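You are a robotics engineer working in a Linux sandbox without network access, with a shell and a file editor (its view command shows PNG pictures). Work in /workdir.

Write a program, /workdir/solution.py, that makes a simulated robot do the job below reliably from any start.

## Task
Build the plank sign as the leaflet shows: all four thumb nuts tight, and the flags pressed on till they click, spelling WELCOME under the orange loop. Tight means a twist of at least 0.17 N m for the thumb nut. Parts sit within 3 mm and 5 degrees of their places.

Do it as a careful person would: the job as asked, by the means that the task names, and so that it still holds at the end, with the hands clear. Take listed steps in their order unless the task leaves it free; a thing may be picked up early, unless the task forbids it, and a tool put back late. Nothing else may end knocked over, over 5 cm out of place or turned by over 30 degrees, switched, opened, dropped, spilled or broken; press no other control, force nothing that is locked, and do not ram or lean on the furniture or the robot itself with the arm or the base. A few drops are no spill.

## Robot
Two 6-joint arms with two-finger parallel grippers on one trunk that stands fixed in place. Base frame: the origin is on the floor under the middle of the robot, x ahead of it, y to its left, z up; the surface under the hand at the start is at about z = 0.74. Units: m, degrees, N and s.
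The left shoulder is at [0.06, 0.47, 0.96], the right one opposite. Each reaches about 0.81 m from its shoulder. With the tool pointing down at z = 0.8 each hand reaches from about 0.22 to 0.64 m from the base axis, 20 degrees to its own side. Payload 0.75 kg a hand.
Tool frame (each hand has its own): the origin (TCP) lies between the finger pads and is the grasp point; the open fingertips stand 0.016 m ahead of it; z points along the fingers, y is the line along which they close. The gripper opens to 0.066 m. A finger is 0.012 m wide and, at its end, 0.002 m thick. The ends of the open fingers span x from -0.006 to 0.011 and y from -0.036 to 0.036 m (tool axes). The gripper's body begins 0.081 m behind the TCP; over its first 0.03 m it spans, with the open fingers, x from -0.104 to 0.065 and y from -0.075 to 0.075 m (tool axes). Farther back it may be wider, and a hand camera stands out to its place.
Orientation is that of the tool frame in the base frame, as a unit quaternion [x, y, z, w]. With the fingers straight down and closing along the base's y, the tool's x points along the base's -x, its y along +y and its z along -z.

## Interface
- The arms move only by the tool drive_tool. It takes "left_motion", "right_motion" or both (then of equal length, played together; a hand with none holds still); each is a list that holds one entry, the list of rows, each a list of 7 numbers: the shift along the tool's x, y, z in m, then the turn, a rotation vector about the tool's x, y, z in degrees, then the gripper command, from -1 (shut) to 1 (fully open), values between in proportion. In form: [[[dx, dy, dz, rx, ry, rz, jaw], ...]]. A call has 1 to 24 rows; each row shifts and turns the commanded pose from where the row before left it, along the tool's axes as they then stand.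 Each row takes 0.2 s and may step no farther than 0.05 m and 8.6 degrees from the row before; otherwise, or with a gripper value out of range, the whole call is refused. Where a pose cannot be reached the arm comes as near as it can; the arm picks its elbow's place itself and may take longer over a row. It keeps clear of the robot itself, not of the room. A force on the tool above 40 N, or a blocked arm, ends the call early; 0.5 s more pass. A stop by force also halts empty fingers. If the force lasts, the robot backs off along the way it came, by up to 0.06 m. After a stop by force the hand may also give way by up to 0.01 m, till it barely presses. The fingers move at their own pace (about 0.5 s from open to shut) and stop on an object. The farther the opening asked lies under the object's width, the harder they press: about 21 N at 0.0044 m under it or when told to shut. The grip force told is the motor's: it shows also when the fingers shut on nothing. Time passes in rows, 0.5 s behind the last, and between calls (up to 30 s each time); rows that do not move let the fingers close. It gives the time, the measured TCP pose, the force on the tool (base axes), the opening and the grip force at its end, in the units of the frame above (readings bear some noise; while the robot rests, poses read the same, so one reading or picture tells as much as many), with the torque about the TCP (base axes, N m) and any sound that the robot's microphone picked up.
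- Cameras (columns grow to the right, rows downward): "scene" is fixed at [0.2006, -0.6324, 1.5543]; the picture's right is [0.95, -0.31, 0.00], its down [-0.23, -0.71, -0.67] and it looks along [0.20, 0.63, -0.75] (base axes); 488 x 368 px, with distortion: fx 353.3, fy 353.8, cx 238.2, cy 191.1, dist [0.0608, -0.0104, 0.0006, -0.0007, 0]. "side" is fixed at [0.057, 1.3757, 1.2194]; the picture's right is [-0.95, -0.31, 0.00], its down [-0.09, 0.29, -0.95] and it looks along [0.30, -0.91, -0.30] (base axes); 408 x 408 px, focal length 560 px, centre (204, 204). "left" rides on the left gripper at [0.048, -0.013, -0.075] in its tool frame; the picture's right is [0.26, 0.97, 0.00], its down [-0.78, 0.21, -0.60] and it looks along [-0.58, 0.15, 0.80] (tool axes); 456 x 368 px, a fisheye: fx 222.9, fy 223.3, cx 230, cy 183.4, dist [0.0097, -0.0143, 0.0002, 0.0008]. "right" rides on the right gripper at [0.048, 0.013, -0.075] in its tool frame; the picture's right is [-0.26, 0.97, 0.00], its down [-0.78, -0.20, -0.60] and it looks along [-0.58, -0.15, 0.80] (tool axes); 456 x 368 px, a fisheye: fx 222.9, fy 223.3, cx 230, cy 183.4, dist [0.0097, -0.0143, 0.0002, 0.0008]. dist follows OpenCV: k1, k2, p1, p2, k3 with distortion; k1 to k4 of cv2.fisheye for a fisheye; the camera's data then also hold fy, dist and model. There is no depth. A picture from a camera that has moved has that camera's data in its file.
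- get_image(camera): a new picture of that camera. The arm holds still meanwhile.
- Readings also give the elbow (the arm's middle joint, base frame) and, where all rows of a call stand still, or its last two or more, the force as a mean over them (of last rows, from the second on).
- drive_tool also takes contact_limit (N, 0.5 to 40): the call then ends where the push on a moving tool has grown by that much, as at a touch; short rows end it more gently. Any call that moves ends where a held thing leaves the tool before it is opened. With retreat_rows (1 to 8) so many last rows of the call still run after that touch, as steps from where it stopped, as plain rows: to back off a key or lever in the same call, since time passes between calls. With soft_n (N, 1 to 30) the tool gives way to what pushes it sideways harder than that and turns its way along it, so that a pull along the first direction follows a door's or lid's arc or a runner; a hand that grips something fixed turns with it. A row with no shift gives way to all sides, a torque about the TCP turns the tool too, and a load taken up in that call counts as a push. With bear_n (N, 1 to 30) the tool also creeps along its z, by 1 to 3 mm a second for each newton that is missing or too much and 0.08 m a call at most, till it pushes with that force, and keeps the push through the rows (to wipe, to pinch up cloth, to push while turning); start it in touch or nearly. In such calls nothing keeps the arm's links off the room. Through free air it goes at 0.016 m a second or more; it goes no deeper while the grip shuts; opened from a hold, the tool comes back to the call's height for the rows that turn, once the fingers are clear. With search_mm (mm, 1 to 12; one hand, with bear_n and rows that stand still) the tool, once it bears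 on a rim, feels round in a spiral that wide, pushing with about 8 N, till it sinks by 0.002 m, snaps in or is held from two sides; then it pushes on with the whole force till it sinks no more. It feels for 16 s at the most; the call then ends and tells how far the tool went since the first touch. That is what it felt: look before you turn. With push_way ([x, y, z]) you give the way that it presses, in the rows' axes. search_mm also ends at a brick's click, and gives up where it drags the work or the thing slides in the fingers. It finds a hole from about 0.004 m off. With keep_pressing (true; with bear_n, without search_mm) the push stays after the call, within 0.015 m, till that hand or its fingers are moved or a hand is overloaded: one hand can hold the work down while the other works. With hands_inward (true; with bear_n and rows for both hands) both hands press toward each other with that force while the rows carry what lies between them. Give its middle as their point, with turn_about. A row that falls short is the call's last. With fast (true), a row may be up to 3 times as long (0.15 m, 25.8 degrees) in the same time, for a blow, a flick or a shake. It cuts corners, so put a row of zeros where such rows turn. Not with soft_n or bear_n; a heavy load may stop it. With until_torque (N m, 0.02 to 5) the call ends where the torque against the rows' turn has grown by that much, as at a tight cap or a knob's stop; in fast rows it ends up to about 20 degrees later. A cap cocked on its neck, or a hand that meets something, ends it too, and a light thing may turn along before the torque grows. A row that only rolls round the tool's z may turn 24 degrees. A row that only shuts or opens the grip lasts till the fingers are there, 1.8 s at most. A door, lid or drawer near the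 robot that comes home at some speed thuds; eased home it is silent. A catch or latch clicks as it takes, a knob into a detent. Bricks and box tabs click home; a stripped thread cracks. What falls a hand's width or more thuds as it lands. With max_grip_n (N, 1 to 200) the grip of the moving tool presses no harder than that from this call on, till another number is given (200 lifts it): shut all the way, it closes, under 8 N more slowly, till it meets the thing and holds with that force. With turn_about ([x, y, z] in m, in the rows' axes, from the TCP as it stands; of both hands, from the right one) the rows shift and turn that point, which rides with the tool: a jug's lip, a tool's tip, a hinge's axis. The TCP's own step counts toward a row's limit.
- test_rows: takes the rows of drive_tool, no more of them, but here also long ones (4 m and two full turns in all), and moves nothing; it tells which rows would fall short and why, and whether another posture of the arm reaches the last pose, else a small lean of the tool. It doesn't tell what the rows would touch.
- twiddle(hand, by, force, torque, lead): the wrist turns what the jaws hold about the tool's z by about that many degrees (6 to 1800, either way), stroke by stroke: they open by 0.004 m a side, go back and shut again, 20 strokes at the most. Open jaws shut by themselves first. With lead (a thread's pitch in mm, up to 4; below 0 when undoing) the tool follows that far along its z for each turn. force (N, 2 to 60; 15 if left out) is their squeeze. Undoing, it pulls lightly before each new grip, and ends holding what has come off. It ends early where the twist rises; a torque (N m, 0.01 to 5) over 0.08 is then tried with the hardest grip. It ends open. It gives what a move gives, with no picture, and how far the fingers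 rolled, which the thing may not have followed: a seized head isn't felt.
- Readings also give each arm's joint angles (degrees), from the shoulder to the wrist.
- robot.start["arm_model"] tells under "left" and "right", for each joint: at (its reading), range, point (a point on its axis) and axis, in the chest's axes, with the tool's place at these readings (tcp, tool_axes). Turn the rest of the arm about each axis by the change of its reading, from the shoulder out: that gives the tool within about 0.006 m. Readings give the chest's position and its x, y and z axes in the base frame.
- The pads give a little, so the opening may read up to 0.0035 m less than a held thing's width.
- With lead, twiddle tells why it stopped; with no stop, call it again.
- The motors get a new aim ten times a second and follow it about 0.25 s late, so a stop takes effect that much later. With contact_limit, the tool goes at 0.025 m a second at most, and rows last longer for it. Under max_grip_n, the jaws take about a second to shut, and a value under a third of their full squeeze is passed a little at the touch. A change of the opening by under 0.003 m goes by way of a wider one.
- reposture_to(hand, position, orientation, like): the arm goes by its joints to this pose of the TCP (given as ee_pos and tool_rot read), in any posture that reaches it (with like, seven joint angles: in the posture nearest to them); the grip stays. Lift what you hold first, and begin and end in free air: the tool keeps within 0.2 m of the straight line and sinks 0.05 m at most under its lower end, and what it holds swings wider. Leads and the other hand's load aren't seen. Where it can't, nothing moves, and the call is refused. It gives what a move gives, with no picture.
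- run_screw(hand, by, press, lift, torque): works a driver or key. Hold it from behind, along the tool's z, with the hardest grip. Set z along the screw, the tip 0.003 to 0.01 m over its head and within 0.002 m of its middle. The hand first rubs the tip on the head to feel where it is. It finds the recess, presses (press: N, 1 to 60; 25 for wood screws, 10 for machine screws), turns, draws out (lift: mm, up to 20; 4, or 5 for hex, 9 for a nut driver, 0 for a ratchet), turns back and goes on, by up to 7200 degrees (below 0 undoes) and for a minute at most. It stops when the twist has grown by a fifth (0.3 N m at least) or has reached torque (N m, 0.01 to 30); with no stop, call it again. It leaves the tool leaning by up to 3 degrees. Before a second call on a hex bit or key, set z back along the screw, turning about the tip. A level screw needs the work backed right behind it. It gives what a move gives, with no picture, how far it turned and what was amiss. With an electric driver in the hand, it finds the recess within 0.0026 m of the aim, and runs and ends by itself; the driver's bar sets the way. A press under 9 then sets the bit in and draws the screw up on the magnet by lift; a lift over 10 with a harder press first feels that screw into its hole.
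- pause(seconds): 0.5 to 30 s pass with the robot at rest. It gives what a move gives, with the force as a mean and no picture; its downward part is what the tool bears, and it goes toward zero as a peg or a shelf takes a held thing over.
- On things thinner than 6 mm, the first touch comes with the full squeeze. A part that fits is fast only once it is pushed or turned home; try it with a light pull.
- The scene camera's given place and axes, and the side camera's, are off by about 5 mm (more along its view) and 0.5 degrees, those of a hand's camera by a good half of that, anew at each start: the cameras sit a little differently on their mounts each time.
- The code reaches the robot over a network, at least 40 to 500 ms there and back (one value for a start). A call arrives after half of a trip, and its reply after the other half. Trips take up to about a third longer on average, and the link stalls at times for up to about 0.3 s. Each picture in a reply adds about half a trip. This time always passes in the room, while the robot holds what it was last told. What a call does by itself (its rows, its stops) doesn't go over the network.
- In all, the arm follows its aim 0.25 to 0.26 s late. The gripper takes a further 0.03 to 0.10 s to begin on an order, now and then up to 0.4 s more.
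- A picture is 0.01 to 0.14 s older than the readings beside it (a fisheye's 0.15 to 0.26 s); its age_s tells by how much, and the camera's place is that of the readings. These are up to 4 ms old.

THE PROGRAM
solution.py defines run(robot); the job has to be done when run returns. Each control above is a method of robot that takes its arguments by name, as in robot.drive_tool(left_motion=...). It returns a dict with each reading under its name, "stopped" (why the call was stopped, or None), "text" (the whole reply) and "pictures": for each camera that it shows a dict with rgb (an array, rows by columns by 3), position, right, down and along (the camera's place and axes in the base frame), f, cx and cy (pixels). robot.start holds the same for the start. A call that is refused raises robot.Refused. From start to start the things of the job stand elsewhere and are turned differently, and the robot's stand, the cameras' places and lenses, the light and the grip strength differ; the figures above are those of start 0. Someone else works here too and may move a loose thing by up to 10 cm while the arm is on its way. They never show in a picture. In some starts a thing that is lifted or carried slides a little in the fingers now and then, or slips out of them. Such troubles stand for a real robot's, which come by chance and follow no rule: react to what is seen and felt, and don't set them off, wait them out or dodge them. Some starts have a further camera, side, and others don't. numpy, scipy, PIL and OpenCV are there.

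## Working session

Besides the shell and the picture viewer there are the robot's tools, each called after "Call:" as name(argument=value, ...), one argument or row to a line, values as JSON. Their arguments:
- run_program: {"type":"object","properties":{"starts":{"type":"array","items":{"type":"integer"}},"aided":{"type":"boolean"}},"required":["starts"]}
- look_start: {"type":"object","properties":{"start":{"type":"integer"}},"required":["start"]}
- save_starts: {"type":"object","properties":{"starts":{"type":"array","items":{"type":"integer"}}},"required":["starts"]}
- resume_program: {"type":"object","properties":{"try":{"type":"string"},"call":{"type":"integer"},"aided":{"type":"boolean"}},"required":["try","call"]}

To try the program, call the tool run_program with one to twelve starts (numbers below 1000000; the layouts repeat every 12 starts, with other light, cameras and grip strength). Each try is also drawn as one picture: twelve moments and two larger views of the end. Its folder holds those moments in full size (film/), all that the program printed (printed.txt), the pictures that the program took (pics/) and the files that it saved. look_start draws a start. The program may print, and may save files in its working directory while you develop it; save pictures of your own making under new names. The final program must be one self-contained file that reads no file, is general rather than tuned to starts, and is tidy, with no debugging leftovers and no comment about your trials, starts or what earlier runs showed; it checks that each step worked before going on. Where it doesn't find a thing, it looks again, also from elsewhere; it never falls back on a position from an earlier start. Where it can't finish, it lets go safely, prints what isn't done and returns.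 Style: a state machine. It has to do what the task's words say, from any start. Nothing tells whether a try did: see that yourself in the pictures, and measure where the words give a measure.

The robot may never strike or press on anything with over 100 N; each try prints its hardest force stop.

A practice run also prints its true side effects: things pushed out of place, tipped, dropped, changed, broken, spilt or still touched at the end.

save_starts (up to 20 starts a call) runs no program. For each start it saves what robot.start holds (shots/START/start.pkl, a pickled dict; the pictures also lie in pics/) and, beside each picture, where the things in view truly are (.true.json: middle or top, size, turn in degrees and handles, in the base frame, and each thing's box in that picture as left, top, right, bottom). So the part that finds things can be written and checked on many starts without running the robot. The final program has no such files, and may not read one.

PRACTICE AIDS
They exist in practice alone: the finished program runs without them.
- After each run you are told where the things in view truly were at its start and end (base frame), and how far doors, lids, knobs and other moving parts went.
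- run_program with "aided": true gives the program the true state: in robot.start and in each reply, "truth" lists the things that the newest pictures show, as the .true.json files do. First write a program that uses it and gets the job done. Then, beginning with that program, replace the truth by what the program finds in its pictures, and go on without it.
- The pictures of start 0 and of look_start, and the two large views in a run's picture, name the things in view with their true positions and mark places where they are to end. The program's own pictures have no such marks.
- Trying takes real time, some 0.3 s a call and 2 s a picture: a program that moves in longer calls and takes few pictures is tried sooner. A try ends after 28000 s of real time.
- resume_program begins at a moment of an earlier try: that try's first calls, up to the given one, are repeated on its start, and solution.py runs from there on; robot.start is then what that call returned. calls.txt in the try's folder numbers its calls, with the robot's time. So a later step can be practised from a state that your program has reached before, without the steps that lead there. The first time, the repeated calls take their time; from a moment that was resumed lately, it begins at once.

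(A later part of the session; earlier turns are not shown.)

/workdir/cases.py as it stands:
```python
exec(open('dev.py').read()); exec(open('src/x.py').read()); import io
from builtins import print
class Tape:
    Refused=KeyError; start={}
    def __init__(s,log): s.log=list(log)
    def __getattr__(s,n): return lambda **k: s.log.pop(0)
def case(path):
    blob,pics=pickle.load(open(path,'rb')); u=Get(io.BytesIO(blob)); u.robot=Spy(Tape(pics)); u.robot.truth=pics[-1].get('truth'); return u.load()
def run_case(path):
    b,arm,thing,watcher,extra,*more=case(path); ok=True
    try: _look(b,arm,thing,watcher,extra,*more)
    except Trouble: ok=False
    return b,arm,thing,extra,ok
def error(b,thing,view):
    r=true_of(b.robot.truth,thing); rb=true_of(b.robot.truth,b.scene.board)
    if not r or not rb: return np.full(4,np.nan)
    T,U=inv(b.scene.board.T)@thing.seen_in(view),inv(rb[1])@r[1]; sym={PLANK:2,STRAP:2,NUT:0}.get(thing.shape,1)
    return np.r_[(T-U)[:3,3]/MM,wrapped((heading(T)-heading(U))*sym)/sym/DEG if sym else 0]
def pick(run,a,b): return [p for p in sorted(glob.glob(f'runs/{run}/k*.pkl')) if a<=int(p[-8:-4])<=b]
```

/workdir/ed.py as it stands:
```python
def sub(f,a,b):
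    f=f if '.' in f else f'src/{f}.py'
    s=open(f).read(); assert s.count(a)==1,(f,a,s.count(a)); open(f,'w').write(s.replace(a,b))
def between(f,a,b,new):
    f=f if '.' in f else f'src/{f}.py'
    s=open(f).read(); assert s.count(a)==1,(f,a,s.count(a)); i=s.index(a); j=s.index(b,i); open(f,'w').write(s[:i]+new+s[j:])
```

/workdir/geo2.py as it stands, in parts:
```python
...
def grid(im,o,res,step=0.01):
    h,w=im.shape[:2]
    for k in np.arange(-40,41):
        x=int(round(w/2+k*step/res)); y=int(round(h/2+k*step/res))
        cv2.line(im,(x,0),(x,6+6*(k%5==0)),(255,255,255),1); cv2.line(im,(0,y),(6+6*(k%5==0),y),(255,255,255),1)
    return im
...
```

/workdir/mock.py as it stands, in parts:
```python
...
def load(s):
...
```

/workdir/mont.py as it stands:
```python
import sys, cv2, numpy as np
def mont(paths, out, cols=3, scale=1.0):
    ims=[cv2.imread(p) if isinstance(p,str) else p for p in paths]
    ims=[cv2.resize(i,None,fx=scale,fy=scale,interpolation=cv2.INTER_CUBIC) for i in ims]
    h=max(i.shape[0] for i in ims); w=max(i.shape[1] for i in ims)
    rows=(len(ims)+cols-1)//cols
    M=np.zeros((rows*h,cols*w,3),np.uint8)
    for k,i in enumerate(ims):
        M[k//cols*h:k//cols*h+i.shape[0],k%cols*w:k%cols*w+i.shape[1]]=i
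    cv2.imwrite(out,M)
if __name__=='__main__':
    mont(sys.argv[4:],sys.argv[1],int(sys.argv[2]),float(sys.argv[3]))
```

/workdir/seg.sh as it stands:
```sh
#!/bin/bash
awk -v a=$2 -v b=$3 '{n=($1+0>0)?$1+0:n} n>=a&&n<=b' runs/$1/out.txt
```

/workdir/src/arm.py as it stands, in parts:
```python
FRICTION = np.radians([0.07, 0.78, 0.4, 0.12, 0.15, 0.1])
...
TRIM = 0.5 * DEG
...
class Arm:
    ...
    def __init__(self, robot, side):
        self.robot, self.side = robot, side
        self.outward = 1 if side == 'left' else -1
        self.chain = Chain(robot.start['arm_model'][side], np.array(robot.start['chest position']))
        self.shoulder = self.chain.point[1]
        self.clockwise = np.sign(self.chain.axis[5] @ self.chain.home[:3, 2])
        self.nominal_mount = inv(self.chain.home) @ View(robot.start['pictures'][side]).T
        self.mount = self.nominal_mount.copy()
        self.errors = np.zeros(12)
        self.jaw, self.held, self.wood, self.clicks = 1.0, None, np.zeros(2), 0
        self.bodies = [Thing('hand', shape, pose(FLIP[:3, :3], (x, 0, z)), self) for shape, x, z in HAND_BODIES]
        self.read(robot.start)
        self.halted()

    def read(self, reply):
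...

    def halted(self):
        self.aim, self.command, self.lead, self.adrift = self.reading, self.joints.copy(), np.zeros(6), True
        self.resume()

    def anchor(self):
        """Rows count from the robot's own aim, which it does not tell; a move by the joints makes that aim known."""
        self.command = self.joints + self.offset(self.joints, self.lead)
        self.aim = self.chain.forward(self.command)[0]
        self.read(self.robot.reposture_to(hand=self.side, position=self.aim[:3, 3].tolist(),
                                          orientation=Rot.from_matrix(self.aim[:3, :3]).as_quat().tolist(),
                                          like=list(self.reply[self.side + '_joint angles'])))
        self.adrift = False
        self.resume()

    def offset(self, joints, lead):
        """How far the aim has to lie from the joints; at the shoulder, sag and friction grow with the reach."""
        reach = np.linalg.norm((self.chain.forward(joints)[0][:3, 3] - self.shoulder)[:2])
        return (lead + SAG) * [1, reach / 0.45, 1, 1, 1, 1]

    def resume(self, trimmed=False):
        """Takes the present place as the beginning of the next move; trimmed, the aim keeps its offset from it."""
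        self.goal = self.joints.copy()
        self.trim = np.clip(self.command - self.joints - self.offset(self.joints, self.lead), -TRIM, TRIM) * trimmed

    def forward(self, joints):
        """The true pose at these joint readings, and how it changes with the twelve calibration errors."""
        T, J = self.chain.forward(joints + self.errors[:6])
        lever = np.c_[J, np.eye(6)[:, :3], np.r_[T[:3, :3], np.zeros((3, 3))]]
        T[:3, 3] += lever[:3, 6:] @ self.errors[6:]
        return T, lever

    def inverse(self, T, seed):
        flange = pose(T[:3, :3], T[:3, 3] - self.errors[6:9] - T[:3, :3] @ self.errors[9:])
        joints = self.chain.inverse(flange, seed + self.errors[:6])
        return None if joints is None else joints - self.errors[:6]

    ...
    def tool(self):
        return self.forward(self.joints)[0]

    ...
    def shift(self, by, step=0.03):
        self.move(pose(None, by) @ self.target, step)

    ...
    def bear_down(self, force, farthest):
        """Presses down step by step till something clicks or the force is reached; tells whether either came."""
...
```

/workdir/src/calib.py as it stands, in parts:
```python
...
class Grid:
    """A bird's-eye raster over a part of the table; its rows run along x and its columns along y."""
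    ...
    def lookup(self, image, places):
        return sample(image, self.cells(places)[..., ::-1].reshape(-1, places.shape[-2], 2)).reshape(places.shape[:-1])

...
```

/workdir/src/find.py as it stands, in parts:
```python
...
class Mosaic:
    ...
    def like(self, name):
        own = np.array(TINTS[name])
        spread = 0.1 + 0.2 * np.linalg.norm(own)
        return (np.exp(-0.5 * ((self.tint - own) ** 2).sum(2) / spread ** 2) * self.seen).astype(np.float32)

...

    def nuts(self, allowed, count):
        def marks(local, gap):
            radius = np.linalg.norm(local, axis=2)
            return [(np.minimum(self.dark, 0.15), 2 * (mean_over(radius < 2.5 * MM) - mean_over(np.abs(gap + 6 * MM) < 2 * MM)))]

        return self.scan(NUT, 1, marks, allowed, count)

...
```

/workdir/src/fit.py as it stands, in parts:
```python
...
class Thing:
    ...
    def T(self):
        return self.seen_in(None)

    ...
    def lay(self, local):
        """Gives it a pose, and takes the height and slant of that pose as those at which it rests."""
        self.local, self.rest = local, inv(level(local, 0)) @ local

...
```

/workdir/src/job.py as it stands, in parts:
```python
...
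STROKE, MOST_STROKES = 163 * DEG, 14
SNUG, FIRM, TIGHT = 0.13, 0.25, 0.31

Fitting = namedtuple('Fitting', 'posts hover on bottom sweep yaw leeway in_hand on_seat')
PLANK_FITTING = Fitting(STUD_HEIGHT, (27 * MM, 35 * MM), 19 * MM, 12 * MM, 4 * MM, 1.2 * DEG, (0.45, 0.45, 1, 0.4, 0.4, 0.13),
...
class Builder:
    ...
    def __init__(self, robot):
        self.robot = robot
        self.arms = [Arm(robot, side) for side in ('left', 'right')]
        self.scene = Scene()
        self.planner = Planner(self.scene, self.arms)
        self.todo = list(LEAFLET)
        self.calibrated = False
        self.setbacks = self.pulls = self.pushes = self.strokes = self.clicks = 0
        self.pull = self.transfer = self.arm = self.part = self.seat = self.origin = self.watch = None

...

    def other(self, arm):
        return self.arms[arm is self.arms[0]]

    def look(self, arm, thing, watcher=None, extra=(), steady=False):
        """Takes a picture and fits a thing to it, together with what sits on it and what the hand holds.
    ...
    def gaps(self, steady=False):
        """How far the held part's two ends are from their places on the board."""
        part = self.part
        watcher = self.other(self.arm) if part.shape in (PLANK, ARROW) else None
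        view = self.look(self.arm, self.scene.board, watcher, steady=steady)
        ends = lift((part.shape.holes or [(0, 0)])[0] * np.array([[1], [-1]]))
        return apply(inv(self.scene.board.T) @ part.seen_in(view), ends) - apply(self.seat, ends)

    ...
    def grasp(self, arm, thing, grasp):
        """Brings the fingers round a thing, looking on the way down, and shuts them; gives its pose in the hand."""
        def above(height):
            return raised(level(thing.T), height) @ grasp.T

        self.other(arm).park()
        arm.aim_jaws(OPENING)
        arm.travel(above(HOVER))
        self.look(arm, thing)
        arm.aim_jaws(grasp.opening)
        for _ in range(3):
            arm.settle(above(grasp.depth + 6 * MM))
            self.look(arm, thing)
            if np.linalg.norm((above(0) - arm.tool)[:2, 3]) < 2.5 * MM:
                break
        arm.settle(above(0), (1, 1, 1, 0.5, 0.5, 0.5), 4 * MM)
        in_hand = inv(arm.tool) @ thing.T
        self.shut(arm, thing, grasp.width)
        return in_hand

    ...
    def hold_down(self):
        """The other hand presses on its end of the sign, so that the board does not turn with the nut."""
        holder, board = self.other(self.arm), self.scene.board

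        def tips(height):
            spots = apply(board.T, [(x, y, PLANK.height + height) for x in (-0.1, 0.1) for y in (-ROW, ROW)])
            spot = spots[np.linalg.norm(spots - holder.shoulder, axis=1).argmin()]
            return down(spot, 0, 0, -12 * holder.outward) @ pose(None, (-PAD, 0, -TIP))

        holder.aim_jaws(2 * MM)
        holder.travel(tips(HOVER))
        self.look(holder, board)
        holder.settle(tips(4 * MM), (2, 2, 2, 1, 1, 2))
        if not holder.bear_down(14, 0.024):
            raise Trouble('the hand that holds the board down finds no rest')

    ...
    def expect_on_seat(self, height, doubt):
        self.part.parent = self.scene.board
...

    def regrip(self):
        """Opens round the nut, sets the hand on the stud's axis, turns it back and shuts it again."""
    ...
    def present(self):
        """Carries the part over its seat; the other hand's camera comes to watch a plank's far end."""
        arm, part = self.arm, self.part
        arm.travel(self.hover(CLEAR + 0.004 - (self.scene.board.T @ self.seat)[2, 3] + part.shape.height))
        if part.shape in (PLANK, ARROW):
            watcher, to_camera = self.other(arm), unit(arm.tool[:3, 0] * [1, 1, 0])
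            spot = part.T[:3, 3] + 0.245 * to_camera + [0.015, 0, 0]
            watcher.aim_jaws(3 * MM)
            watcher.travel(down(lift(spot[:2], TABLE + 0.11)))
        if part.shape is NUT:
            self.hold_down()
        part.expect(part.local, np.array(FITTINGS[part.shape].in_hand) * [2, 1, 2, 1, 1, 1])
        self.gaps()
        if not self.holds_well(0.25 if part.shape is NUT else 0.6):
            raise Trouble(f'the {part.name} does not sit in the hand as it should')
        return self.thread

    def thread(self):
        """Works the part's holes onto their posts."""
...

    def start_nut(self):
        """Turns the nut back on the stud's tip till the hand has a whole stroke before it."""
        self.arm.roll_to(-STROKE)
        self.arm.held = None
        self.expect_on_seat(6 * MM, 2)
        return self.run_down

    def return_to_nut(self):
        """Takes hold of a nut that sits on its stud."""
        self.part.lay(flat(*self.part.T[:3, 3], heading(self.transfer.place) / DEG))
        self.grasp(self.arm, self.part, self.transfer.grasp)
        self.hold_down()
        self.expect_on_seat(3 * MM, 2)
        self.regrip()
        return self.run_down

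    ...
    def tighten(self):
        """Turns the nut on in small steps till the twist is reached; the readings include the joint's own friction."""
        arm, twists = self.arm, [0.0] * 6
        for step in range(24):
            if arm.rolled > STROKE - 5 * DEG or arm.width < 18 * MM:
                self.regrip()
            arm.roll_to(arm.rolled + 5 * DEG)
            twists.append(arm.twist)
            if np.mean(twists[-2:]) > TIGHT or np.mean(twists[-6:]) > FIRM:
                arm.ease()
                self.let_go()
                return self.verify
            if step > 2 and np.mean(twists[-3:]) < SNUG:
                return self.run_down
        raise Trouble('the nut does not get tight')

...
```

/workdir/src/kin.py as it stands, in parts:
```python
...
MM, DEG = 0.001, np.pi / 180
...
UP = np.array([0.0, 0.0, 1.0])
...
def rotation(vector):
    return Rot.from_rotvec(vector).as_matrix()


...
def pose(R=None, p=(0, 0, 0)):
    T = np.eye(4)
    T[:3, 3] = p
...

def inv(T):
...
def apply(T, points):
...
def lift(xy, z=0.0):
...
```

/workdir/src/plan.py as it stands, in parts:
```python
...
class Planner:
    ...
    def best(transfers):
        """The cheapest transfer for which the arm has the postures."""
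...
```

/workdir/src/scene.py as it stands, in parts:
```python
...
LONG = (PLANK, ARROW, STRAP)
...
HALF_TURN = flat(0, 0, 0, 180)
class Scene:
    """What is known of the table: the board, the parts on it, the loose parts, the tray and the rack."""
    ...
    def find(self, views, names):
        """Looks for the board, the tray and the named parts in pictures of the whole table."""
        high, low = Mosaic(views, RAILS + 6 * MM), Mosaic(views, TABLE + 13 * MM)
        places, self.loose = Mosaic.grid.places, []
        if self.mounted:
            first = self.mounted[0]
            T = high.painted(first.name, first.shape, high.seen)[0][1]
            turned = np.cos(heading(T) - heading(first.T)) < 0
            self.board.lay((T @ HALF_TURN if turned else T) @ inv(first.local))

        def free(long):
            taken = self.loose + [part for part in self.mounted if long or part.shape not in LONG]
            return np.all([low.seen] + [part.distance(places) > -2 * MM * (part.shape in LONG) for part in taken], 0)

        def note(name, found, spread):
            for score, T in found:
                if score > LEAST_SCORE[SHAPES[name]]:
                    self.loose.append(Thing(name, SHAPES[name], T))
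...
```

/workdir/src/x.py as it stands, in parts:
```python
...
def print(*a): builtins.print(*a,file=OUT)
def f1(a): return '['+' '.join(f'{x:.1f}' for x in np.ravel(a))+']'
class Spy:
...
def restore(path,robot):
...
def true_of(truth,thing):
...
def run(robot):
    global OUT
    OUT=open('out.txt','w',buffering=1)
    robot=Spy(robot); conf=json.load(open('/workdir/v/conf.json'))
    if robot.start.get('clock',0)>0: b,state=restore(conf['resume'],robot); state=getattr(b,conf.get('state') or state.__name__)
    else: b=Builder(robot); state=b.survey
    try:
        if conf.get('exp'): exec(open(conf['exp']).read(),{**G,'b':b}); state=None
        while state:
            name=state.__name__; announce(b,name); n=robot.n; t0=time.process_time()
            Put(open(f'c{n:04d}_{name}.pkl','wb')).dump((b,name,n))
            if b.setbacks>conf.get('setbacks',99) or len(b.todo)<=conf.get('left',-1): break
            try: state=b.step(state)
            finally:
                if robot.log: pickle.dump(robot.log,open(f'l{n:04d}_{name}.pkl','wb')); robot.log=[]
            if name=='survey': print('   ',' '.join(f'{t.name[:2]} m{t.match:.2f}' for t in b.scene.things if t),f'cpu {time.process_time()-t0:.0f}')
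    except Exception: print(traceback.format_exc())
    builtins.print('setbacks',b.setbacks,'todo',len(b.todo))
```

```bash
cd /workdir; cat > w26.py <<'EOF'
exec(open('dev.py').read()); exec(open('src/x.py').read()); from builtins import print
np.set_printoptions(precision=2,suppress=True,linewidth=200)
class Tape:
    Refused=KeyError; start={}
    def __init__(s,log): s.log=list(log)
run,n0,n1,side=sys.argv[1],int(sys.argv[2]),int(sys.argv[3]),sys.argv[4]
c=glob.glob(f'runs/{run}/c{n0:04d}_*')[0]; b,_=restore(c,Spy(Tape([]))); a=b.arms[side=='right']
cmd=a.aim; q=a.command
for f in sorted(glob.glob(f'runs/{run}/l*.pkl')):
    n=int(f.split('/l')[1][:4])
    if not n0<=n<n1: continue
    for l in pickle.load(open(f,'rb')):
        k=l['args']; n+=1
        if l['kind']=='get_image': continue
        mine=side+'_motion' in k
        for r in k[side+'_motion'][0] if mine else (): cmd=cmd@pose(rotation(np.radians(r[3:6])),r[:3]); q=a.chain.inverse(cmd,q)
        if k.get('hand')==side: cmd=pose(Rot.from_quat(k['orientation']).as_matrix(),k['position']); q=a.chain.inverse(cmd,q); mine=True
        a.read(l['reply']); st=l['reply']['stopped']
        if st: print('  before',(q-a.joints)/DEG); cmd=a.reading; q=a.joints
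        if (mine or st) and n<=n1: print(n,l['kind'][:3],'STOP' if st else '','lag',(q-a.joints)/DEG,'p',f1(a.tool[:3,3]/MM),f1(a.force))
print('band',a.offset(a.joints,-FRICTION)/DEG,a.offset(a.joints,FRICTION)/DEG)
EOF
python3 w26.py 028_start1 594 672 right; python3 w26.py 028_start1 643 661 left | tail -9
```

```text
  before [-0.07  0.17  0.18 -0.17 -0.15 -0.  ]
643 dri STOP lag [0. 0. 0. 0. 0. 0.] p [280.1 -107.5 777.8] [-0.9 -2.3 3.3]
653 dri  lag [ 0.09 -0.65 -0.68 -1.11  0.79  0.43] p [302.3 -446.4 983.0] [0.3 0.6 -5.1]
662 dri  lag [ 0.1   0.13  0.49 -1.14  0.06  0.94] p [354.2 -307.7 815.7] [1.5 1.4 4.2]
664 dri  lag [ 0.02  0.58  0.37 -1.28 -0.65  1.2 ] p [353.1 -307.1 784.2] [-0.1 0.6 4.2]
665 dri  lag [-0.29  0.63  0.27 -0.65 -0.14  0.6 ] p [350.9 -309.1 781.0] [0.4 0.9 3.7]
666 dri  lag [-0.08  0.62  0.2  -1.58 -0.28  1.45] p [350.8 -311.4 780.5] [1.5 1.6 3.0]
667 dri  lag [-0.24  0.47  0.21 -0.78 -0.16  0.49] p [351.5 -310.8 779.9] [1.1 1.4 4.4]
668 dri  lag [-0.39  0.48  0.22 -0.67 -0.11  0.64] p [351.4 -311.1 779.6] [1.1 0.9 4.6]
669 dri  lag [-0.12  0.4   0.26 -1.52 -0.09  1.36] p [352.0 -312.1 779.3] [0.9 1.3 4.6]
670 dri  lag [ 0.05  0.36  0.2  -0.85  0.08  0.46] p [350.8 -312.8 778.3] [2.2 0.5 3.7]
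671 dri  lag [ 0.18  0.37 -0.08 -0.97 -0.45  0.94] p [352.4 -311.6 779.8] [-4.9 -3.8 1.2]
672 dri  lag [ 0.16  0.47  0.19 -0.94 -0.08  0.78] p [352.4 -311.4 779.4] [2.3 0.9 4.3]
band [-0.07 -1.35 -0.87 -0.12 -0.05 -0.1 ] [ 0.07 -0.2  -0.07  0.12  0.25  0.1 ]
652 dri  lag [ 0.06 -0.79 -0.41 -0.13  0.   -1.87] p [265.1 140.9 785.9] [0.6 -1.6 -6.6]
654 dri  lag [ 0.03 -1.02 -0.54 -0.06  0.32 -1.93] p [267.0 137.8 821.3] [0.1 0.5 -7.1]
655 dri  lag [-0.01 -0.67 -0.82  0.25  0.51 -2.2 ] p [266.9 139.0 857.6] [-1.4 0.0 -7.1]
656 rep  lag [ 0.01 -1.58 -0.77  0.02  0.14 -0.01] p [267.1 138.8 858.1] [0.5 0.0 -7.7]
657 dri  lag [ 0.11 -0.39  0.03 -0.1  -0.13  0.33] p [265.7 138.8 845.1] [0.2 0.4 5.0]
658 dri  lag [ 0.1  -0.53 -0.33 -0.15 -0.19  0.36] p [266.5 137.4 832.4] [-4.7 8.1 0.3]
659 dri  lag [ 0.11 -0.41 -0.37 -0.21 -0.08  0.6 ] p [266.5 137.0 832.0] [-2.3 4.0 2.9]
661 dri  lag [-0.35 -0.68 -0.99  0.12  0.25 -0.63] p [299.2 448.9 980.7] [0.4 0.3 -6.9]
band [-0.07 -0.98 -0.87 -0.12 -0.05 -0.1 ] [ 0.07 -0.14 -0.07  0.12  0.25  0.1 ]
```

```bash
cd /workdir; ls -l --time-style=full-iso runs/028_start1/c*.pkl | awk '{print substr($7,1,8), $9}' | sed 's/runs.028_start1.//' | awk 'NR%9==1' | tr '\n' ';'; echo; ./seg.sh 028_start3 786 838 | cut -c1-200 | sed 's/look board/lb/; s/trueoff/to/'; ./seg.sh 028_start1 59 68 | cut -c1-200; ./seg.sh 028_start1 207 378 | grep -v gaps | cut -c1-200 | sed 's/look board/lb/; s/trueoff/to/' | head -50
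```

```text
02:47:07 c0000_survey.pkl;02:50:20 c0068_survey.pkl;02:52:50 c0142_drag.pkl;02:54:07 c0207_fetch.pkl;02:58:31 c0420_release.pkl;02:59:34 c0453_fetch.pkl;03:01:07 c0492_fetch.pkl;03:11:00 c0652_verify.pkl;03:14:17 c0750_run_down.pkl;03:20:53 c0951_recover.pkl;03:32:02 c1336_fetch.pkl;
788 t=1671 CHOOSE
788 t=1671 MAKE_WAY
788 t=1671 DRAG left [335.9 123.4 -82.8] -> [362.8 93.3 -89.1]
  791 lb m0.44/13 mv[0.8 2.4 -0.7 0.3] err[-3.0 31.2 -0.8 0.6] F[-4.9 5.2 3.5]
drag: the board is not where it was
791 t=1707 RECOVER
794 t=1712 SURVEY
    bo m0.28 pu m0.91 bl m0.75 gr m0.94 st m0.35 st m0.26 nu m0.21 nu m0.09 O m0.99 E m0.99 C m0.99 L m0.98 M m0.93 E m0.94 W m0.97 nu m0.96 nu m0.99 cpu 37
835 t=1780 CHOOSE
835 t=1780 MAKE_WAY
835 t=1780 DRAG left [335.9 122.5 -82.7] -> [365.2 87.5 -89.4]
  838 lb m0.33/13 mv[1.6 2.1 -1.4 0.3] err[-2.1 30.1 -1.5 0.6] F[-5.0 6.5 3.1]
drag: the board is not where it was
838 t=1816 RECOVER
59 t=123 CHOOSE
59 t=123 MAKE_WAY
59 t=123 FETCH nut right tilt 8 open 16 cost 4.8 from [295.3 44.7 752.9] to [441.3 -244.9 757.0] relay
  61 look nut m1.00/19 mv[0.6 -1.0 -1.0 -0.0] err[-0.1 -0.3 -0.6 0.0] F[-3.1 -7.0 2.0]
  65 look nut m0.19/18 mv[2.8 2.8 -1.3 0.0]  F[1.1 2.8 1.4]
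fetch: the nut is not where it was
65 t=140 RECOVER
68 t=147 SURVEY
    bo m0.96 E m1.00 C m1.00 E m1.00 L m0.99 M m0.96 O m0.96 pu m0.98 W m0.94 gr m0.98 st m0.97 bl m0.93 st m0.98 nu m0.99 nu m0.96 nu m0.95 nu m0.92 cpu 67
  207 lb m0.89/172 mv[0.9 -2.2 0.1 0.1] err[-1.2 2.1 -1.0 0.3] F[12.0 -16.9 -3.6] || purple m0.97/224 err[-0.1 0.3 -0.0 -0.0] to[0.2 0.5 0.0 0.0] tilt 0
done: purple plank
207 t=437 CHOOSE
207 t=437 FETCH black plank left tilt 0 open 16 cost 0.5 from [453.8 355.9 763.6] to [324.4 1.8 761.0] mount
  211 look black  m0.98/198 mv[-0.8 -0.4 -0.7 -0.1] err[-1.4 1.6 -1.4 -0.3] F[5.1 -1.5 -3.5]
  214 look black  m0.98/190 mv[0.5 0.2 1.1 0.0] err[-0.9 1.8 -0.3 -0.2] F[0.7 -0.3 -7.7]
      shut 39.6 of 41.0 F[0.2 0.1 3.8]
216 t=459 PRESENT
  222 lb m0.87/168 mv[0.1 -1.0 0.7 -0.0] err[-1.0 1.1 -0.2 0.3] F[0.7 -2.8 4.0] || black  m0.98/241 err[-0.6 0.1 -0.4 0.1] to[-1.7 -1.3 47.3 0.0] tilt 1
222 t=474 THREAD
  225 lb m0.93/162 mv[-0.0 0.5 -0.4 -0.0] err[-1.0 1.5 -0.7 0.3] F[-9.2 15.5 0.0] || black  m0.95/262 err[-0.1 -0.3 -0.2 0.0] to[1.2 0.8 23.3 0.0] tilt 2
  235 lb m0.93/161 mv[-0.2 0.2 0.0 -0.0] err[-1.2 1.7 -0.6 0.2] F[-7.9 12.4 1.1] || black  m0.97/262 err[-0.6 -0.5 -0.7 -0.2] to[2.2 0.9 23.3 0.0] tilt 1
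  243 lb m0.92/161 mv[-0.1 -0.2 0.0 -0.0] err[-1.3 1.6 -0.6 0.2] F[0.1 -0.8 -7.9] || black  m0.97/263 err[-0.5 -0.3 -0.9 -0.1] to[2.2 0.9 23.3 0.0] tilt 2
  250 lb m0.94/160 mv[0.2 -0.1 -0.3 0.0] err[-1.1 1.5 -0.9 0.2] F[1.7 -2.2 2.2] || black  m0.95/263 err[-0.7 0.1 -0.3 0.1] to[2.2 -0.1 21.3 0.0] tilt 2
  258 lb m0.93/161 mv[0.4 0.0 1.0 0.1] err[-0.8 1.5 0.1 0.3] F[-0.5 0.2 -7.0] || black  m0.98/260 err[-1.1 -0.1 -0.8 -0.1] to[2.2 0.9 21.3 0.0] tilt 1
      wiggle 6 left 0.2 F[-2.5 6.1 0.1]
  266 lb m0.91/161 mv[-0.9 0.9 -0.6 0.1] err[-1.6 1.4 -0.6 0.4] F[-2.5 6.1 0.1] || black  m0.96/262 err[-1.1 -0.3 -0.9 -0.1] to[0.2 -0.2 8.3 0.0] tilt 2
  269 lb m0.93/158 mv[0.3 0.7 -0.2 0.0] err[-1.3 2.1 -0.7 0.4] F[-3.7 6.0 -1.8] || black  m0.92/263 err[-0.1 0.3 -0.4 -0.2] to[0.2 0.8 12.3 0.0] tilt 2
  275 lb m0.95/157 mv[1.4 -1.7 -0.1 -0.3] err[0.1 1.8 -0.9 -0.9] F[7.9 -12.3 -5.7] || black  m0.95/262 err[-0.5 -0.7 -0.2 1.1] to[0.8 0.8 12.3 -1.0] tilt 2
      wiggle 3 left 5.9 F[7.3 -11.3 -5.0]
  280 lb m0.94/161 mv[-1.6 -0.3 0.6 0.5] err[-1.6 1.1 -0.2 0.6] F[7.3 -11.3 -5.0] || black  m0.97/261 err[-0.8 0.2 -0.3 -0.2] to[2.2 1.9 13.3 0.0] tilt 1
  283 lb m0.92/166 mv[-0.2 -0.1 -0.2 -0.1] err[-1.8 1.0 -0.4 0.4] F[4.1 -7.2 -6.3] || black  m0.97/260 err[-1.3 0.9 -1.4 -0.8] to[2.2 0.7 28.3 1.0] tilt 1
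  289 lb m0.93/160 mv[0.1 0.2 -0.1 -0.1] err[-1.7 1.2 -0.5 0.4] F[3.8 -7.2 -5.8] || black  m0.96/262 err[-1.7 0.9 -0.7 -0.2] to[3.3 -1.1 20.3 0.0] tilt 2
  299 lb m0.91/159 mv[-0.1 -0.2 -0.1 0.1] err[-1.8 1.0 -0.6 0.5] F[9.7 -17.2 -7.0] || black  m0.94/260 err[-1.5 0.7 -0.2 -0.3] to[1.3 -1.2 19.3 0.0] tilt 2
  305 lb m0.91/161 mv[-0.1 -0.1 0.1 -0.0] err[-1.8 0.9 -0.4 0.4] F[-7.7 13.6 3.0] || black  m0.96/261 err[-1.4 1.0 -0.1 -0.9] to[2.2 -0.3 21.3 1.0] tilt 1
  315 lb m0.91/161 mv[-0.1 -0.1 -0.2 -0.1] err[-1.9 0.8 -0.6 0.4] F[4.7 -9.1 -7.0] || black  m0.96/262 err[-1.6 0.7 -0.3 -1.0] to[2.2 -0.3 20.3 1.0] tilt 1
      wiggle 5 left 4.3 F[1.8 -1.5 -5.4]
  322 lb m0.93/162 mv[-1.3 0.2 -0.0 0.4] err[-1.2 1.4 -0.6 -0.2] F[1.8 -1.5 -5.4] || black  m0.95/258 err[-0.4 0.2 -0.8 -0.2] to[-0.2 0.6 12.3 0.0] tilt 2
  325 lb m0.93/165 mv[0.4 -0.1 0.1 0.1] err[-0.9 1.2 -0.5 -0.1] F[6.3 -7.7 -7.5] || black  m0.96/258 err[-1.2 -0.1 -0.5 0.1] to[0.8 1.7 14.3 0.0] tilt 2
  334 lb m0.91/162 mv[0.2 -1.2 -0.3 -0.2] err[-1.6 2.1 -0.7 -0.3] F[10.7 -15.8 -5.2] || black  m0.96/260 err[-0.3 0.3 -0.6 0.2] to[-0.1 -0.4 12.3 0.0] tilt 2
      wiggle 4 left -1.1 F[-7.8 13.7 1.0]
  340 lb m0.90/161 mv[-2.0 -4.7 -0.1 -0.4] err[-1.7 1.0 -0.8 0.3] F[-7.8 13.7 1.0] || black  m0.94/259 err[-1.7 -0.1 -1.0 -0.7] to[0.2 -0.4 7.3 1.0] tilt 3
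  343 lb m0.94/158 mv[0.2 -0.6 0.3 0.2] err[-1.5 1.3 -0.5 0.5] F[10.5 -16.7 -7.5] || black  m0.99/262 err[-0.7 -0.1 0.0 -0.2] to[1.2 1.8 16.3 0.0] tilt 4
  350 lb m0.95/157 mv[-0.1 -0.1 -0.3 -0.1] err[-1.6 1.2 -0.8 0.3] F[6.1 -9.3 -6.3] || black  m0.94/263 err[-1.1 0.6 -1.1 -0.3] to[1.2 -0.2 14.3 0.0] tilt 2
      wiggle 3 left 5.0 F[7.8 -15.9 -4.3]
  355 lb m0.90/159 mv[-0.2 -1.5 -0.0 -0.0] err[-1.7 1.7 -0.8 0.3] F[7.8 -15.9 -4.3] || black  m0.97/272 err[0.7 0.2 -0.4 -1.4] to[1.2 -0.3 13.3 1.0] tilt 1
  358 lb m0.91/166 mv[-0.4 0.2 -0.4 -0.0] err[-2.1 1.9 -1.3 0.3] F[0.7 -1.2 -7.8] || black  m0.97/271 err[-1.5 0.5 -1.2 -0.9] to[3.2 -0.3 26.3 1.0] tilt 2
  364 lb m0.93/162 mv[-0.1 -0.2 0.1 -0.0] err[-2.3 1.7 -1.1 0.3] F[7.7 -16.0 -5.1] || black  m0.96/272 err[-0.8 0.9 -0.5 -1.0] to[1.2 -0.3 20.3 1.0] tilt 2
      wiggle 7 left 0.5 F[0.5 -1.3 1.4]
  373 lb m0.93/161 mv[-0.0 1.2 0.3 0.3] err[-1.3 2.2 -0.9 -0.5] F[0.5 -1.3 1.4] || black  m0.96/268 err[0.1 0.5 -1.1 -0.2] to[-0.1 -0.4 9.3 0.0] tilt 1
373 t=715 RELEASE
374 t=717 VERIFY
  378 lb m0.91/191 mv[-0.8 0.6 -1.7 -0.0] err[-2.1 2.8 -2.5 -0.5] F[-8.2 15.1 1.1] || black  m0.93/300 err[0.2 0.3 -0.3 0.0] to[-0.1 -0.4 0.3 0.0] tilt 0
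done: black plank
378 t=721 CHOOSE
378 t=721 FETCH green plank left tilt 0 open 16 cost 0.2 from [453.3 219.0 763.8] to [277.5 -4.8 759.9] mount
```

```bash
cd /workdir; f() { ./seg.sh $1 $2 $3 | cut -c1-210 | sed 's/look board/lb/; s/trueoff/to/; s/ mv\[[^]]*\] err\[[^]]*\]//'; }; f 028_start5 405 445;  f 028_start1 730 790 | head -40
```

```text
  406 lb m0.00/0 F[0.9 1.2 3.8] || nut m0.61/14 err[-2.2 -1.5 -0.5 0.0] to[2.0 3.6 34.5 0.0] tilt 1
      gaps [-0.2 2.1 34.0] [-0.2 2.1 34.0] hand [-0.8 -0.3 -1.2 -0.0 -0.0 0.0] w23.8
406 t=856 THREAD
  408 lb m0.00/0 F[1.8 1.9 3.5] || nut m0.64/14 err[-1.7 -0.6 0.6 0.0] to[2.1 2.6 16.5 0.0] tilt 1
      gaps [0.4 2.0 17.1] [0.4 2.0 17.1] hand [-0.8 -0.6 -1.2 -0.1 0.1 0.0] w23.8
  410 lb m0.00/0 F[-5.1 -8.7 2.4] || nut m0.90/13 err[-1.1 -0.8 -0.2 0.0] to[1.1 1.5 13.5 0.0] tilt 1
      gaps [-0.0 0.7 13.3] [-0.0 0.7 13.3] hand [-0.7 -0.2 -1.4 -0.0 -0.1 -0.0] w23.8
      wiggle 6 left 7.3 F[-1.6 -2.4 7.0]
  417 lb m0.00/0 F[-1.6 -2.4 7.0] || nut m1.00/13 err[-1.5 1.8 0.9 0.0] to[-2.3 -1.1 9.5 0.0] tilt 1
      gaps [-3.7 0.7 10.4] [-3.7 0.7 10.4] hand [-2.7 -0.2 -2.3 -0.1 -0.1 0.0] w22.4
  419 lb m0.00/0 F[1.4 1.0 -7.6] || nut m0.84/13 err[-1.5 1.7 1.0 0.0] to[0.7 -1.0 15.5 0.0] tilt 0
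      gaps [-0.8 0.7 16.5] [-0.8 0.7 16.5] hand [-2.6 -0.1 -2.3 -0.1 -0.0 0.0] w22.4
  426 lb m1.00/1 F[5.0 6.5 -6.3] || nut m0.77/13 err[-1.2 0.6 0.6 0.0] to[1.7 0.1 13.5 0.0] tilt 1
      gaps [0.5 0.7 14.1] [0.5 0.7 14.1] hand [-2.8 -0.3 -2.2 -0.1 -0.1 0.0] w22.4
      wiggle 11 left 3.7 F[-2.6 -5.1 7.6]
  438 lb m1.00/1 F[-2.6 -5.1 7.6] || nut m0.93/13 err[-1.1 1.5 1.0 0.0] to[0.7 -1.0 5.5 0.0] tilt 0
      gaps [-0.4 0.5 6.5] [-0.4 0.5 6.5] hand [-3.0 -0.3 -2.7 -0.1 0.1 0.0] w22.2
438 t=956 START_NUT
   >439  | stopped in row 5 (right hand): the held thing left the tool; the commanded pose is now the measured 
start_nut: stopped in row 5 (right hand): the held thing left the tool; the commanded pose is now the measured one
439 t=958 RECOVER
445 t=969 SURVEY
    bo m0.92 pu m0.98 bl m0.90 gr m0.97 st m0.97 st m0.98 nu m1.00 L m0.99 O m0.98 C m0.98 E m0.99 E m0.99 W m0.97 M m0.96 nu m0.90 nu m0.88 nu m0.88 cpu 37
  736 lb m0.00/0 F[-1.2 1.6 -6.8] || nut m1.00/12 err[-1.5 1.0 -2.0 0.0] to[1.6 -1.5 14.5 0.0] tilt 0
      gaps [0.1 -0.5 12.5] [0.1 -0.5 12.5] hand [-0.7 0.4 1.7 -0.0 0.0 -0.0] w22.3
      wiggle 12 left 1.2 F[-1.3 2.4 9.7]
  749 lb m0.00/0 F[-1.3 2.4 9.7] || nut m1.00/12 err[-1.9 2.1 -0.9 0.0] to[0.6 -0.5 5.5 0.0] tilt 0
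      gaps [-1.2 1.6 4.6] [-1.2 1.6 4.6] hand [-1.1 0.4 1.3 -0.0 0.1 0.0] w22.3
749 t=1588 START_NUT
      roll -163 lag -0.81 tq -0.15 w17.3 F[0.1 -1.8 1.5]
750 t=1591 RUN_DOWN
   >751  | stopped in row 8 (left hand): the held thing left the tool; the commanded pose is now the measured o
      roll 163 lag -0.00 tq 0.06 w0.0 F[-1.0 2.2 1.2]
751 t=1594 TIGHTEN
  753 lb m0.00/0 F[0.2 -0.8 0.3] || nut m1.00/18 err[-1.8 1.3 0.1 0.0] to[1.4 -0.0 5.5 0.0] tilt 0
      roll -163 lag -0.22 tq 0.03 w37.0 F[0.2 -0.4 2.2]
      shut 23.7 of 25.5 F[3.7 -2.8 2.4]
      roll -158 lag 0.29 tq 0.03 w23.7 F[-1.3 1.7 0.9]
      roll -153 lag 0.62 tq 0.14 w23.7 F[0.9 -1.4 3.0]
      roll -148 lag 0.44 tq -0.05 w23.7 F[2.2 -3.3 4.2]
      roll -143 lag 0.97 tq 0.14 w23.7 F[-0.7 1.2 2.2]
762 t=1608 RUN_DOWN
      roll 163 lag 0.50 tq -0.04 w22.3 F[1.3 -0.9 3.7]
  765 lb m1.00/2 F[0.1 -0.5 2.5] || nut m0.95/18 err[-2.7 0.2 1.1 0.0] to[1.7 0.5 4.5 0.0] tilt 0
      roll -163 lag 0.03 tq -0.06 w37.3 F[-3.1 1.8 0.0]
      shut 22.3 of 25.5 F[-0.9 -0.9 -0.2]
      roll 163 lag 0.95 tq 0.06 w22.3 F[-4.8 4.5 -0.3]
  776 lb m1.00/2 F[-2.8 1.6 0.0] || nut m0.95/18 err[-1.8 0.9 -0.3 0.0] to[0.6 -0.5 4.5 0.0] tilt 0
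      roll -163 lag -0.17 tq 0.02 w37.3 F[3.6 -3.3 -5.5]
      shut 22.3 of 25.5 F[4.6 -4.9 0.8]
      roll 163 lag 1.28 tq 0.1 w22.3 F[0.4 -0.3 0.3]
  783 lb m1.00/2 F[4.2 -4.2 0.1] || nut m1.00/18 err[-2.0 -0.5 0.1 0.0] to[1.0 1.0 3.5 0.0] tilt 0
      roll -163 lag 0.12 tq 0.06 w37.3 F[8.2 -8.1 -5.4]
      shut 22.3 of 25.5 F[5.1 -5.4 3.9]
      roll 163 lag 0.16 tq -0.01 w22.3 F[0.1 -0.3 1.3]
```

```bash
cd /workdir; cat > e1.py <<'EOF'
from ed import *
sub('arm',"""        self.jaw, self.held, self.wood, self.clicks = 1.0, None, np.zeros(2), 0
""","""        self.jaw, self.held, self.wood, self.clicks, self.partner = 1.0, None, np.zeros(2), 0, None
""")
sub('arm',"""        self.read(robot.start)
        self.halted()
""","""        self.halted(robot.start)
""")
between('arm',"    def halted(self):","    def anchor(self):",'''    def halted(self, reply):
        """After a stop the robot aims anew, about where the arm stands."""
        self.read(reply)
        self.lead, self.adrift = np.zeros(6), True
        self.command = self.joints + self.offset(self.joints, self.lead)
        self.aim = self.chain.forward(self.command)[0]
        self.resume()

''')
sub('arm',"""        self.trim = np.clip(self.command - self.joints - self.offset(self.joints, self.lead), -TRIM, TRIM) * trimmed
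""","""        most = TRIM * trimmed * (3 if self.adrift else 1)
        self.trim = np.clip(self.command - self.joints - self.offset(self.joints, self.lead), -most, most)
""")
sub('arm',"""        self.halted()
        if not stop:""","""        self.halted(reply)
        self.partner.halted(reply)
        if not stop:""")
sub('job',"""        self.scene = Scene()
""","""        self.arms[0].partner, self.arms[1].partner = self.arms[::-1]
        self.scene = Scene()
""")
sub('job',"""    def other(self, arm):
        return self.arms[arm is self.arms[0]]

""","")
s=open('src/job.py').read()
s=s.replace('self.other(self.arm)','self.arm.partner').replace('self.other(arm)','arm.partner')
open('src/job.py','w').write(s)
between('job',"    def start_nut(self):","    def return_to_nut",'''    def start_nut(self):
        """Takes the nut anew on the stud's tip, and bears on it lightly so that it takes the thread."""
        self.arm.held = None
        self.expect_on_seat(6 * MM, 2)
        self.regrip()
        self.arm.shift(-1.5 * MM * UP)
        return self.run_down

''')
sub('job',"""        self.hold_down()
        self.expect_on_seat(3 * MM, 2)
        self.regrip()
        return self.run_down
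""","""        self.hold_down()
        return self.start_nut
""")
sub('job',"""        self.expect_on_seat(6 * MM, 2)
        self.regrip()""","""        self.expect_on_seat((inv(self.scene.board.T) @ self.part.T - self.seat)[2, 3], 2)
        self.regrip()""")
sub('job',"""        arm, twists = self.arm, [0.0] * 6
""","""        arm, twists = self.arm, [0.0] * 6
        arm.partner.bear_down(HOLD_DOWN, 0.02)
""")
sub('job',"holder.bear_down(14, 0.024)","holder.bear_down(HOLD_DOWN, 0.024)")
sub('job',"SNUG, FIRM, TIGHT = 0.13, 0.25, 0.31\n","SNUG, FIRM, TIGHT = 0.13, 0.25, 0.31\nHOLD_DOWN = 14\n")
sub('scene',"""            self.board.lay((T @ HALF_TURN if turned else T) @ inv(first.local))
""","""            T = (T @ HALF_TURN if turned else T) @ inv(first.local)
            self.board.lay(high.slide(T, [part for part in self.mounted if part.shape in LONG]))
""")
sub('find',"""    def nuts(self, allowed, count):""",'''    def slide(self, T, parts):
        """The board's pose after the shift along its length with which the colours of its parts agree best."""
        shifts = np.arange(-0.05, 0.05, 1 * MM)[:, None, None] * T[:3, 0]
        score = 0
        for part in parts:
            face = Grid(part.shape.outline.min(0), part.shape.outline.max(0), 2.5 * MM).places.reshape(-1, 2)
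            score += self.grid.lookup(self.like(part.name), apply(T @ part.local, lift(face)) + shifts).mean(1)
        return pose(None, shifts[cv2.GaussianBlur(score, (0, 0), 2).argmax(), 0]) @ T

    def nuts(self, allowed, count):''')
sub('src/x.py',"""            if b.setbacks>conf.get('setbacks',99) or len(b.todo)<=conf.get('left',-1): break
""","""            if b.setbacks>conf.get('setbacks',99) or len(b.todo)<=conf.get('left',-1) or time.time()-T0>conf.get('wall',1e9): break
""")
sub('src/x.py',"""    try:
        if conf.get('exp')""","""    T0=time.time(); print('cwd',os.getcwd())
    if b.arms[0].__dict__.get('partner') is None: b.arms[0].partner,b.arms[1].partner=b.arms[::-1]
    if any(abs(robot.start['left_ee_pos'][0]-x)<1e-4 for x in conf.get('nonuts',[])) or conf.get('nonuts')==[0]: b.todo=[t for t in b.todo if t[0]!='nut']
    try:
        if conf.get('exp')""")
EOF
python3 e1.py; grep -n "other(" src/*.py; cat > w27.py <<'EOF'
exec(open('cases.py').read())
run,n=sys.argv[1],int(sys.argv[2])
L=pickle.load(open(f'runs/{run}/l{n:04d}_survey.pkl','rb'))
class Tape2(Tape):
    def __getattr__(s,n):
        def f(**k):
            if n=='get_image':
                while s.log[0]['kind']!='get_image': s.last=s.log.pop(0)['reply']
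                return s.log.pop(0)['reply']
            while s.log[0]['kind']!='get_image': s.last=s.log.pop(0)['reply']
            return s.last
        return f
b,st=restore(f'runs/{run}/c{n:04d}_survey.pkl',Spy(Tape2(L))); b.arms[0].partner,b.arms[1].partner=b.arms[::-1]
t0=time.time(); st(); print(time.time()-t0)
truth={}
for l in L:
    for t in l['reply'].get('truth') or []: truth[t['name'],tuple(t['centre'])]=t
for t in b.scene.things:
    r=true_of(truth.values(),t); print(t.name[:3],f'm{t.match:.2f}',f1((t.T-r[1])[:3,3]/MM) if r else '?',end='; ')
EOF
python3 w27.py 028_start3 794 2>&1 | tail -5; python3 - <<'EOF'
import pickle
for s in range(12):
    print(s,pickle.load(open(f'/workdir/shots/{s}/start.pkl','rb'))['left_ee_pos'],end='; ')
EOF
```

```text
35.42206954956055
boa m0.88 [0.3 -1.0 -0.5]; pur m1.00 [-0.3 -1.2 -0.7]; bla m0.91 [-0.5 -1.6 -0.8]; gre m1.00 [-0.2 -1.7 -0.2]; str m0.96 [-0.1 0.2 -0.4]; str m1.00 [-0.6 -1.4 0.6]; nut m1.00 [-0.0 -0.4 -0.2]; nut m0.98 [0.5 -0.5 -0.7]; E m1.00 [-1.0 0.5 0.3]; O m0.99 [-1.8 -0.4 -0.1]; C m0.99 [-2.0 -0.1 -0.1]; L m0.98 [-5.2 -0.9 -0.3]; M m0.93 [-0.4 -1.3 -0.0]; E m0.94 ?; W m0.96 [-0.4 -1.7 0.4]; nut m0.97 [-0.2 -2.0 0.7]; nut m0.99 [-2.5 -0.7 0.4]; 0 [0.3217, 0.146, 1.0128]; 1 [0.3368, 0.1065, 1.0317]; 2 [0.2838, 0.0531, 1.0574]; 3 [0.3256, 0.137, 1.0203]; 4 [0.3365, 0.105, 0.9892]; 5 [0.3503, 0.0342, 1.0311]; 6 [0.3905, 0.1433, 0.9782]; 7 [0.3168, 0.1565, 1.0577]; 8 [0.2858, 0.0351, 1.0581]; 9 [0.3281, 0.1317, 1.0338]; 10 [0.3324, 0.1188, 1.0356]; 11 [0.3439, 0.076, 0.9932]; 
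```

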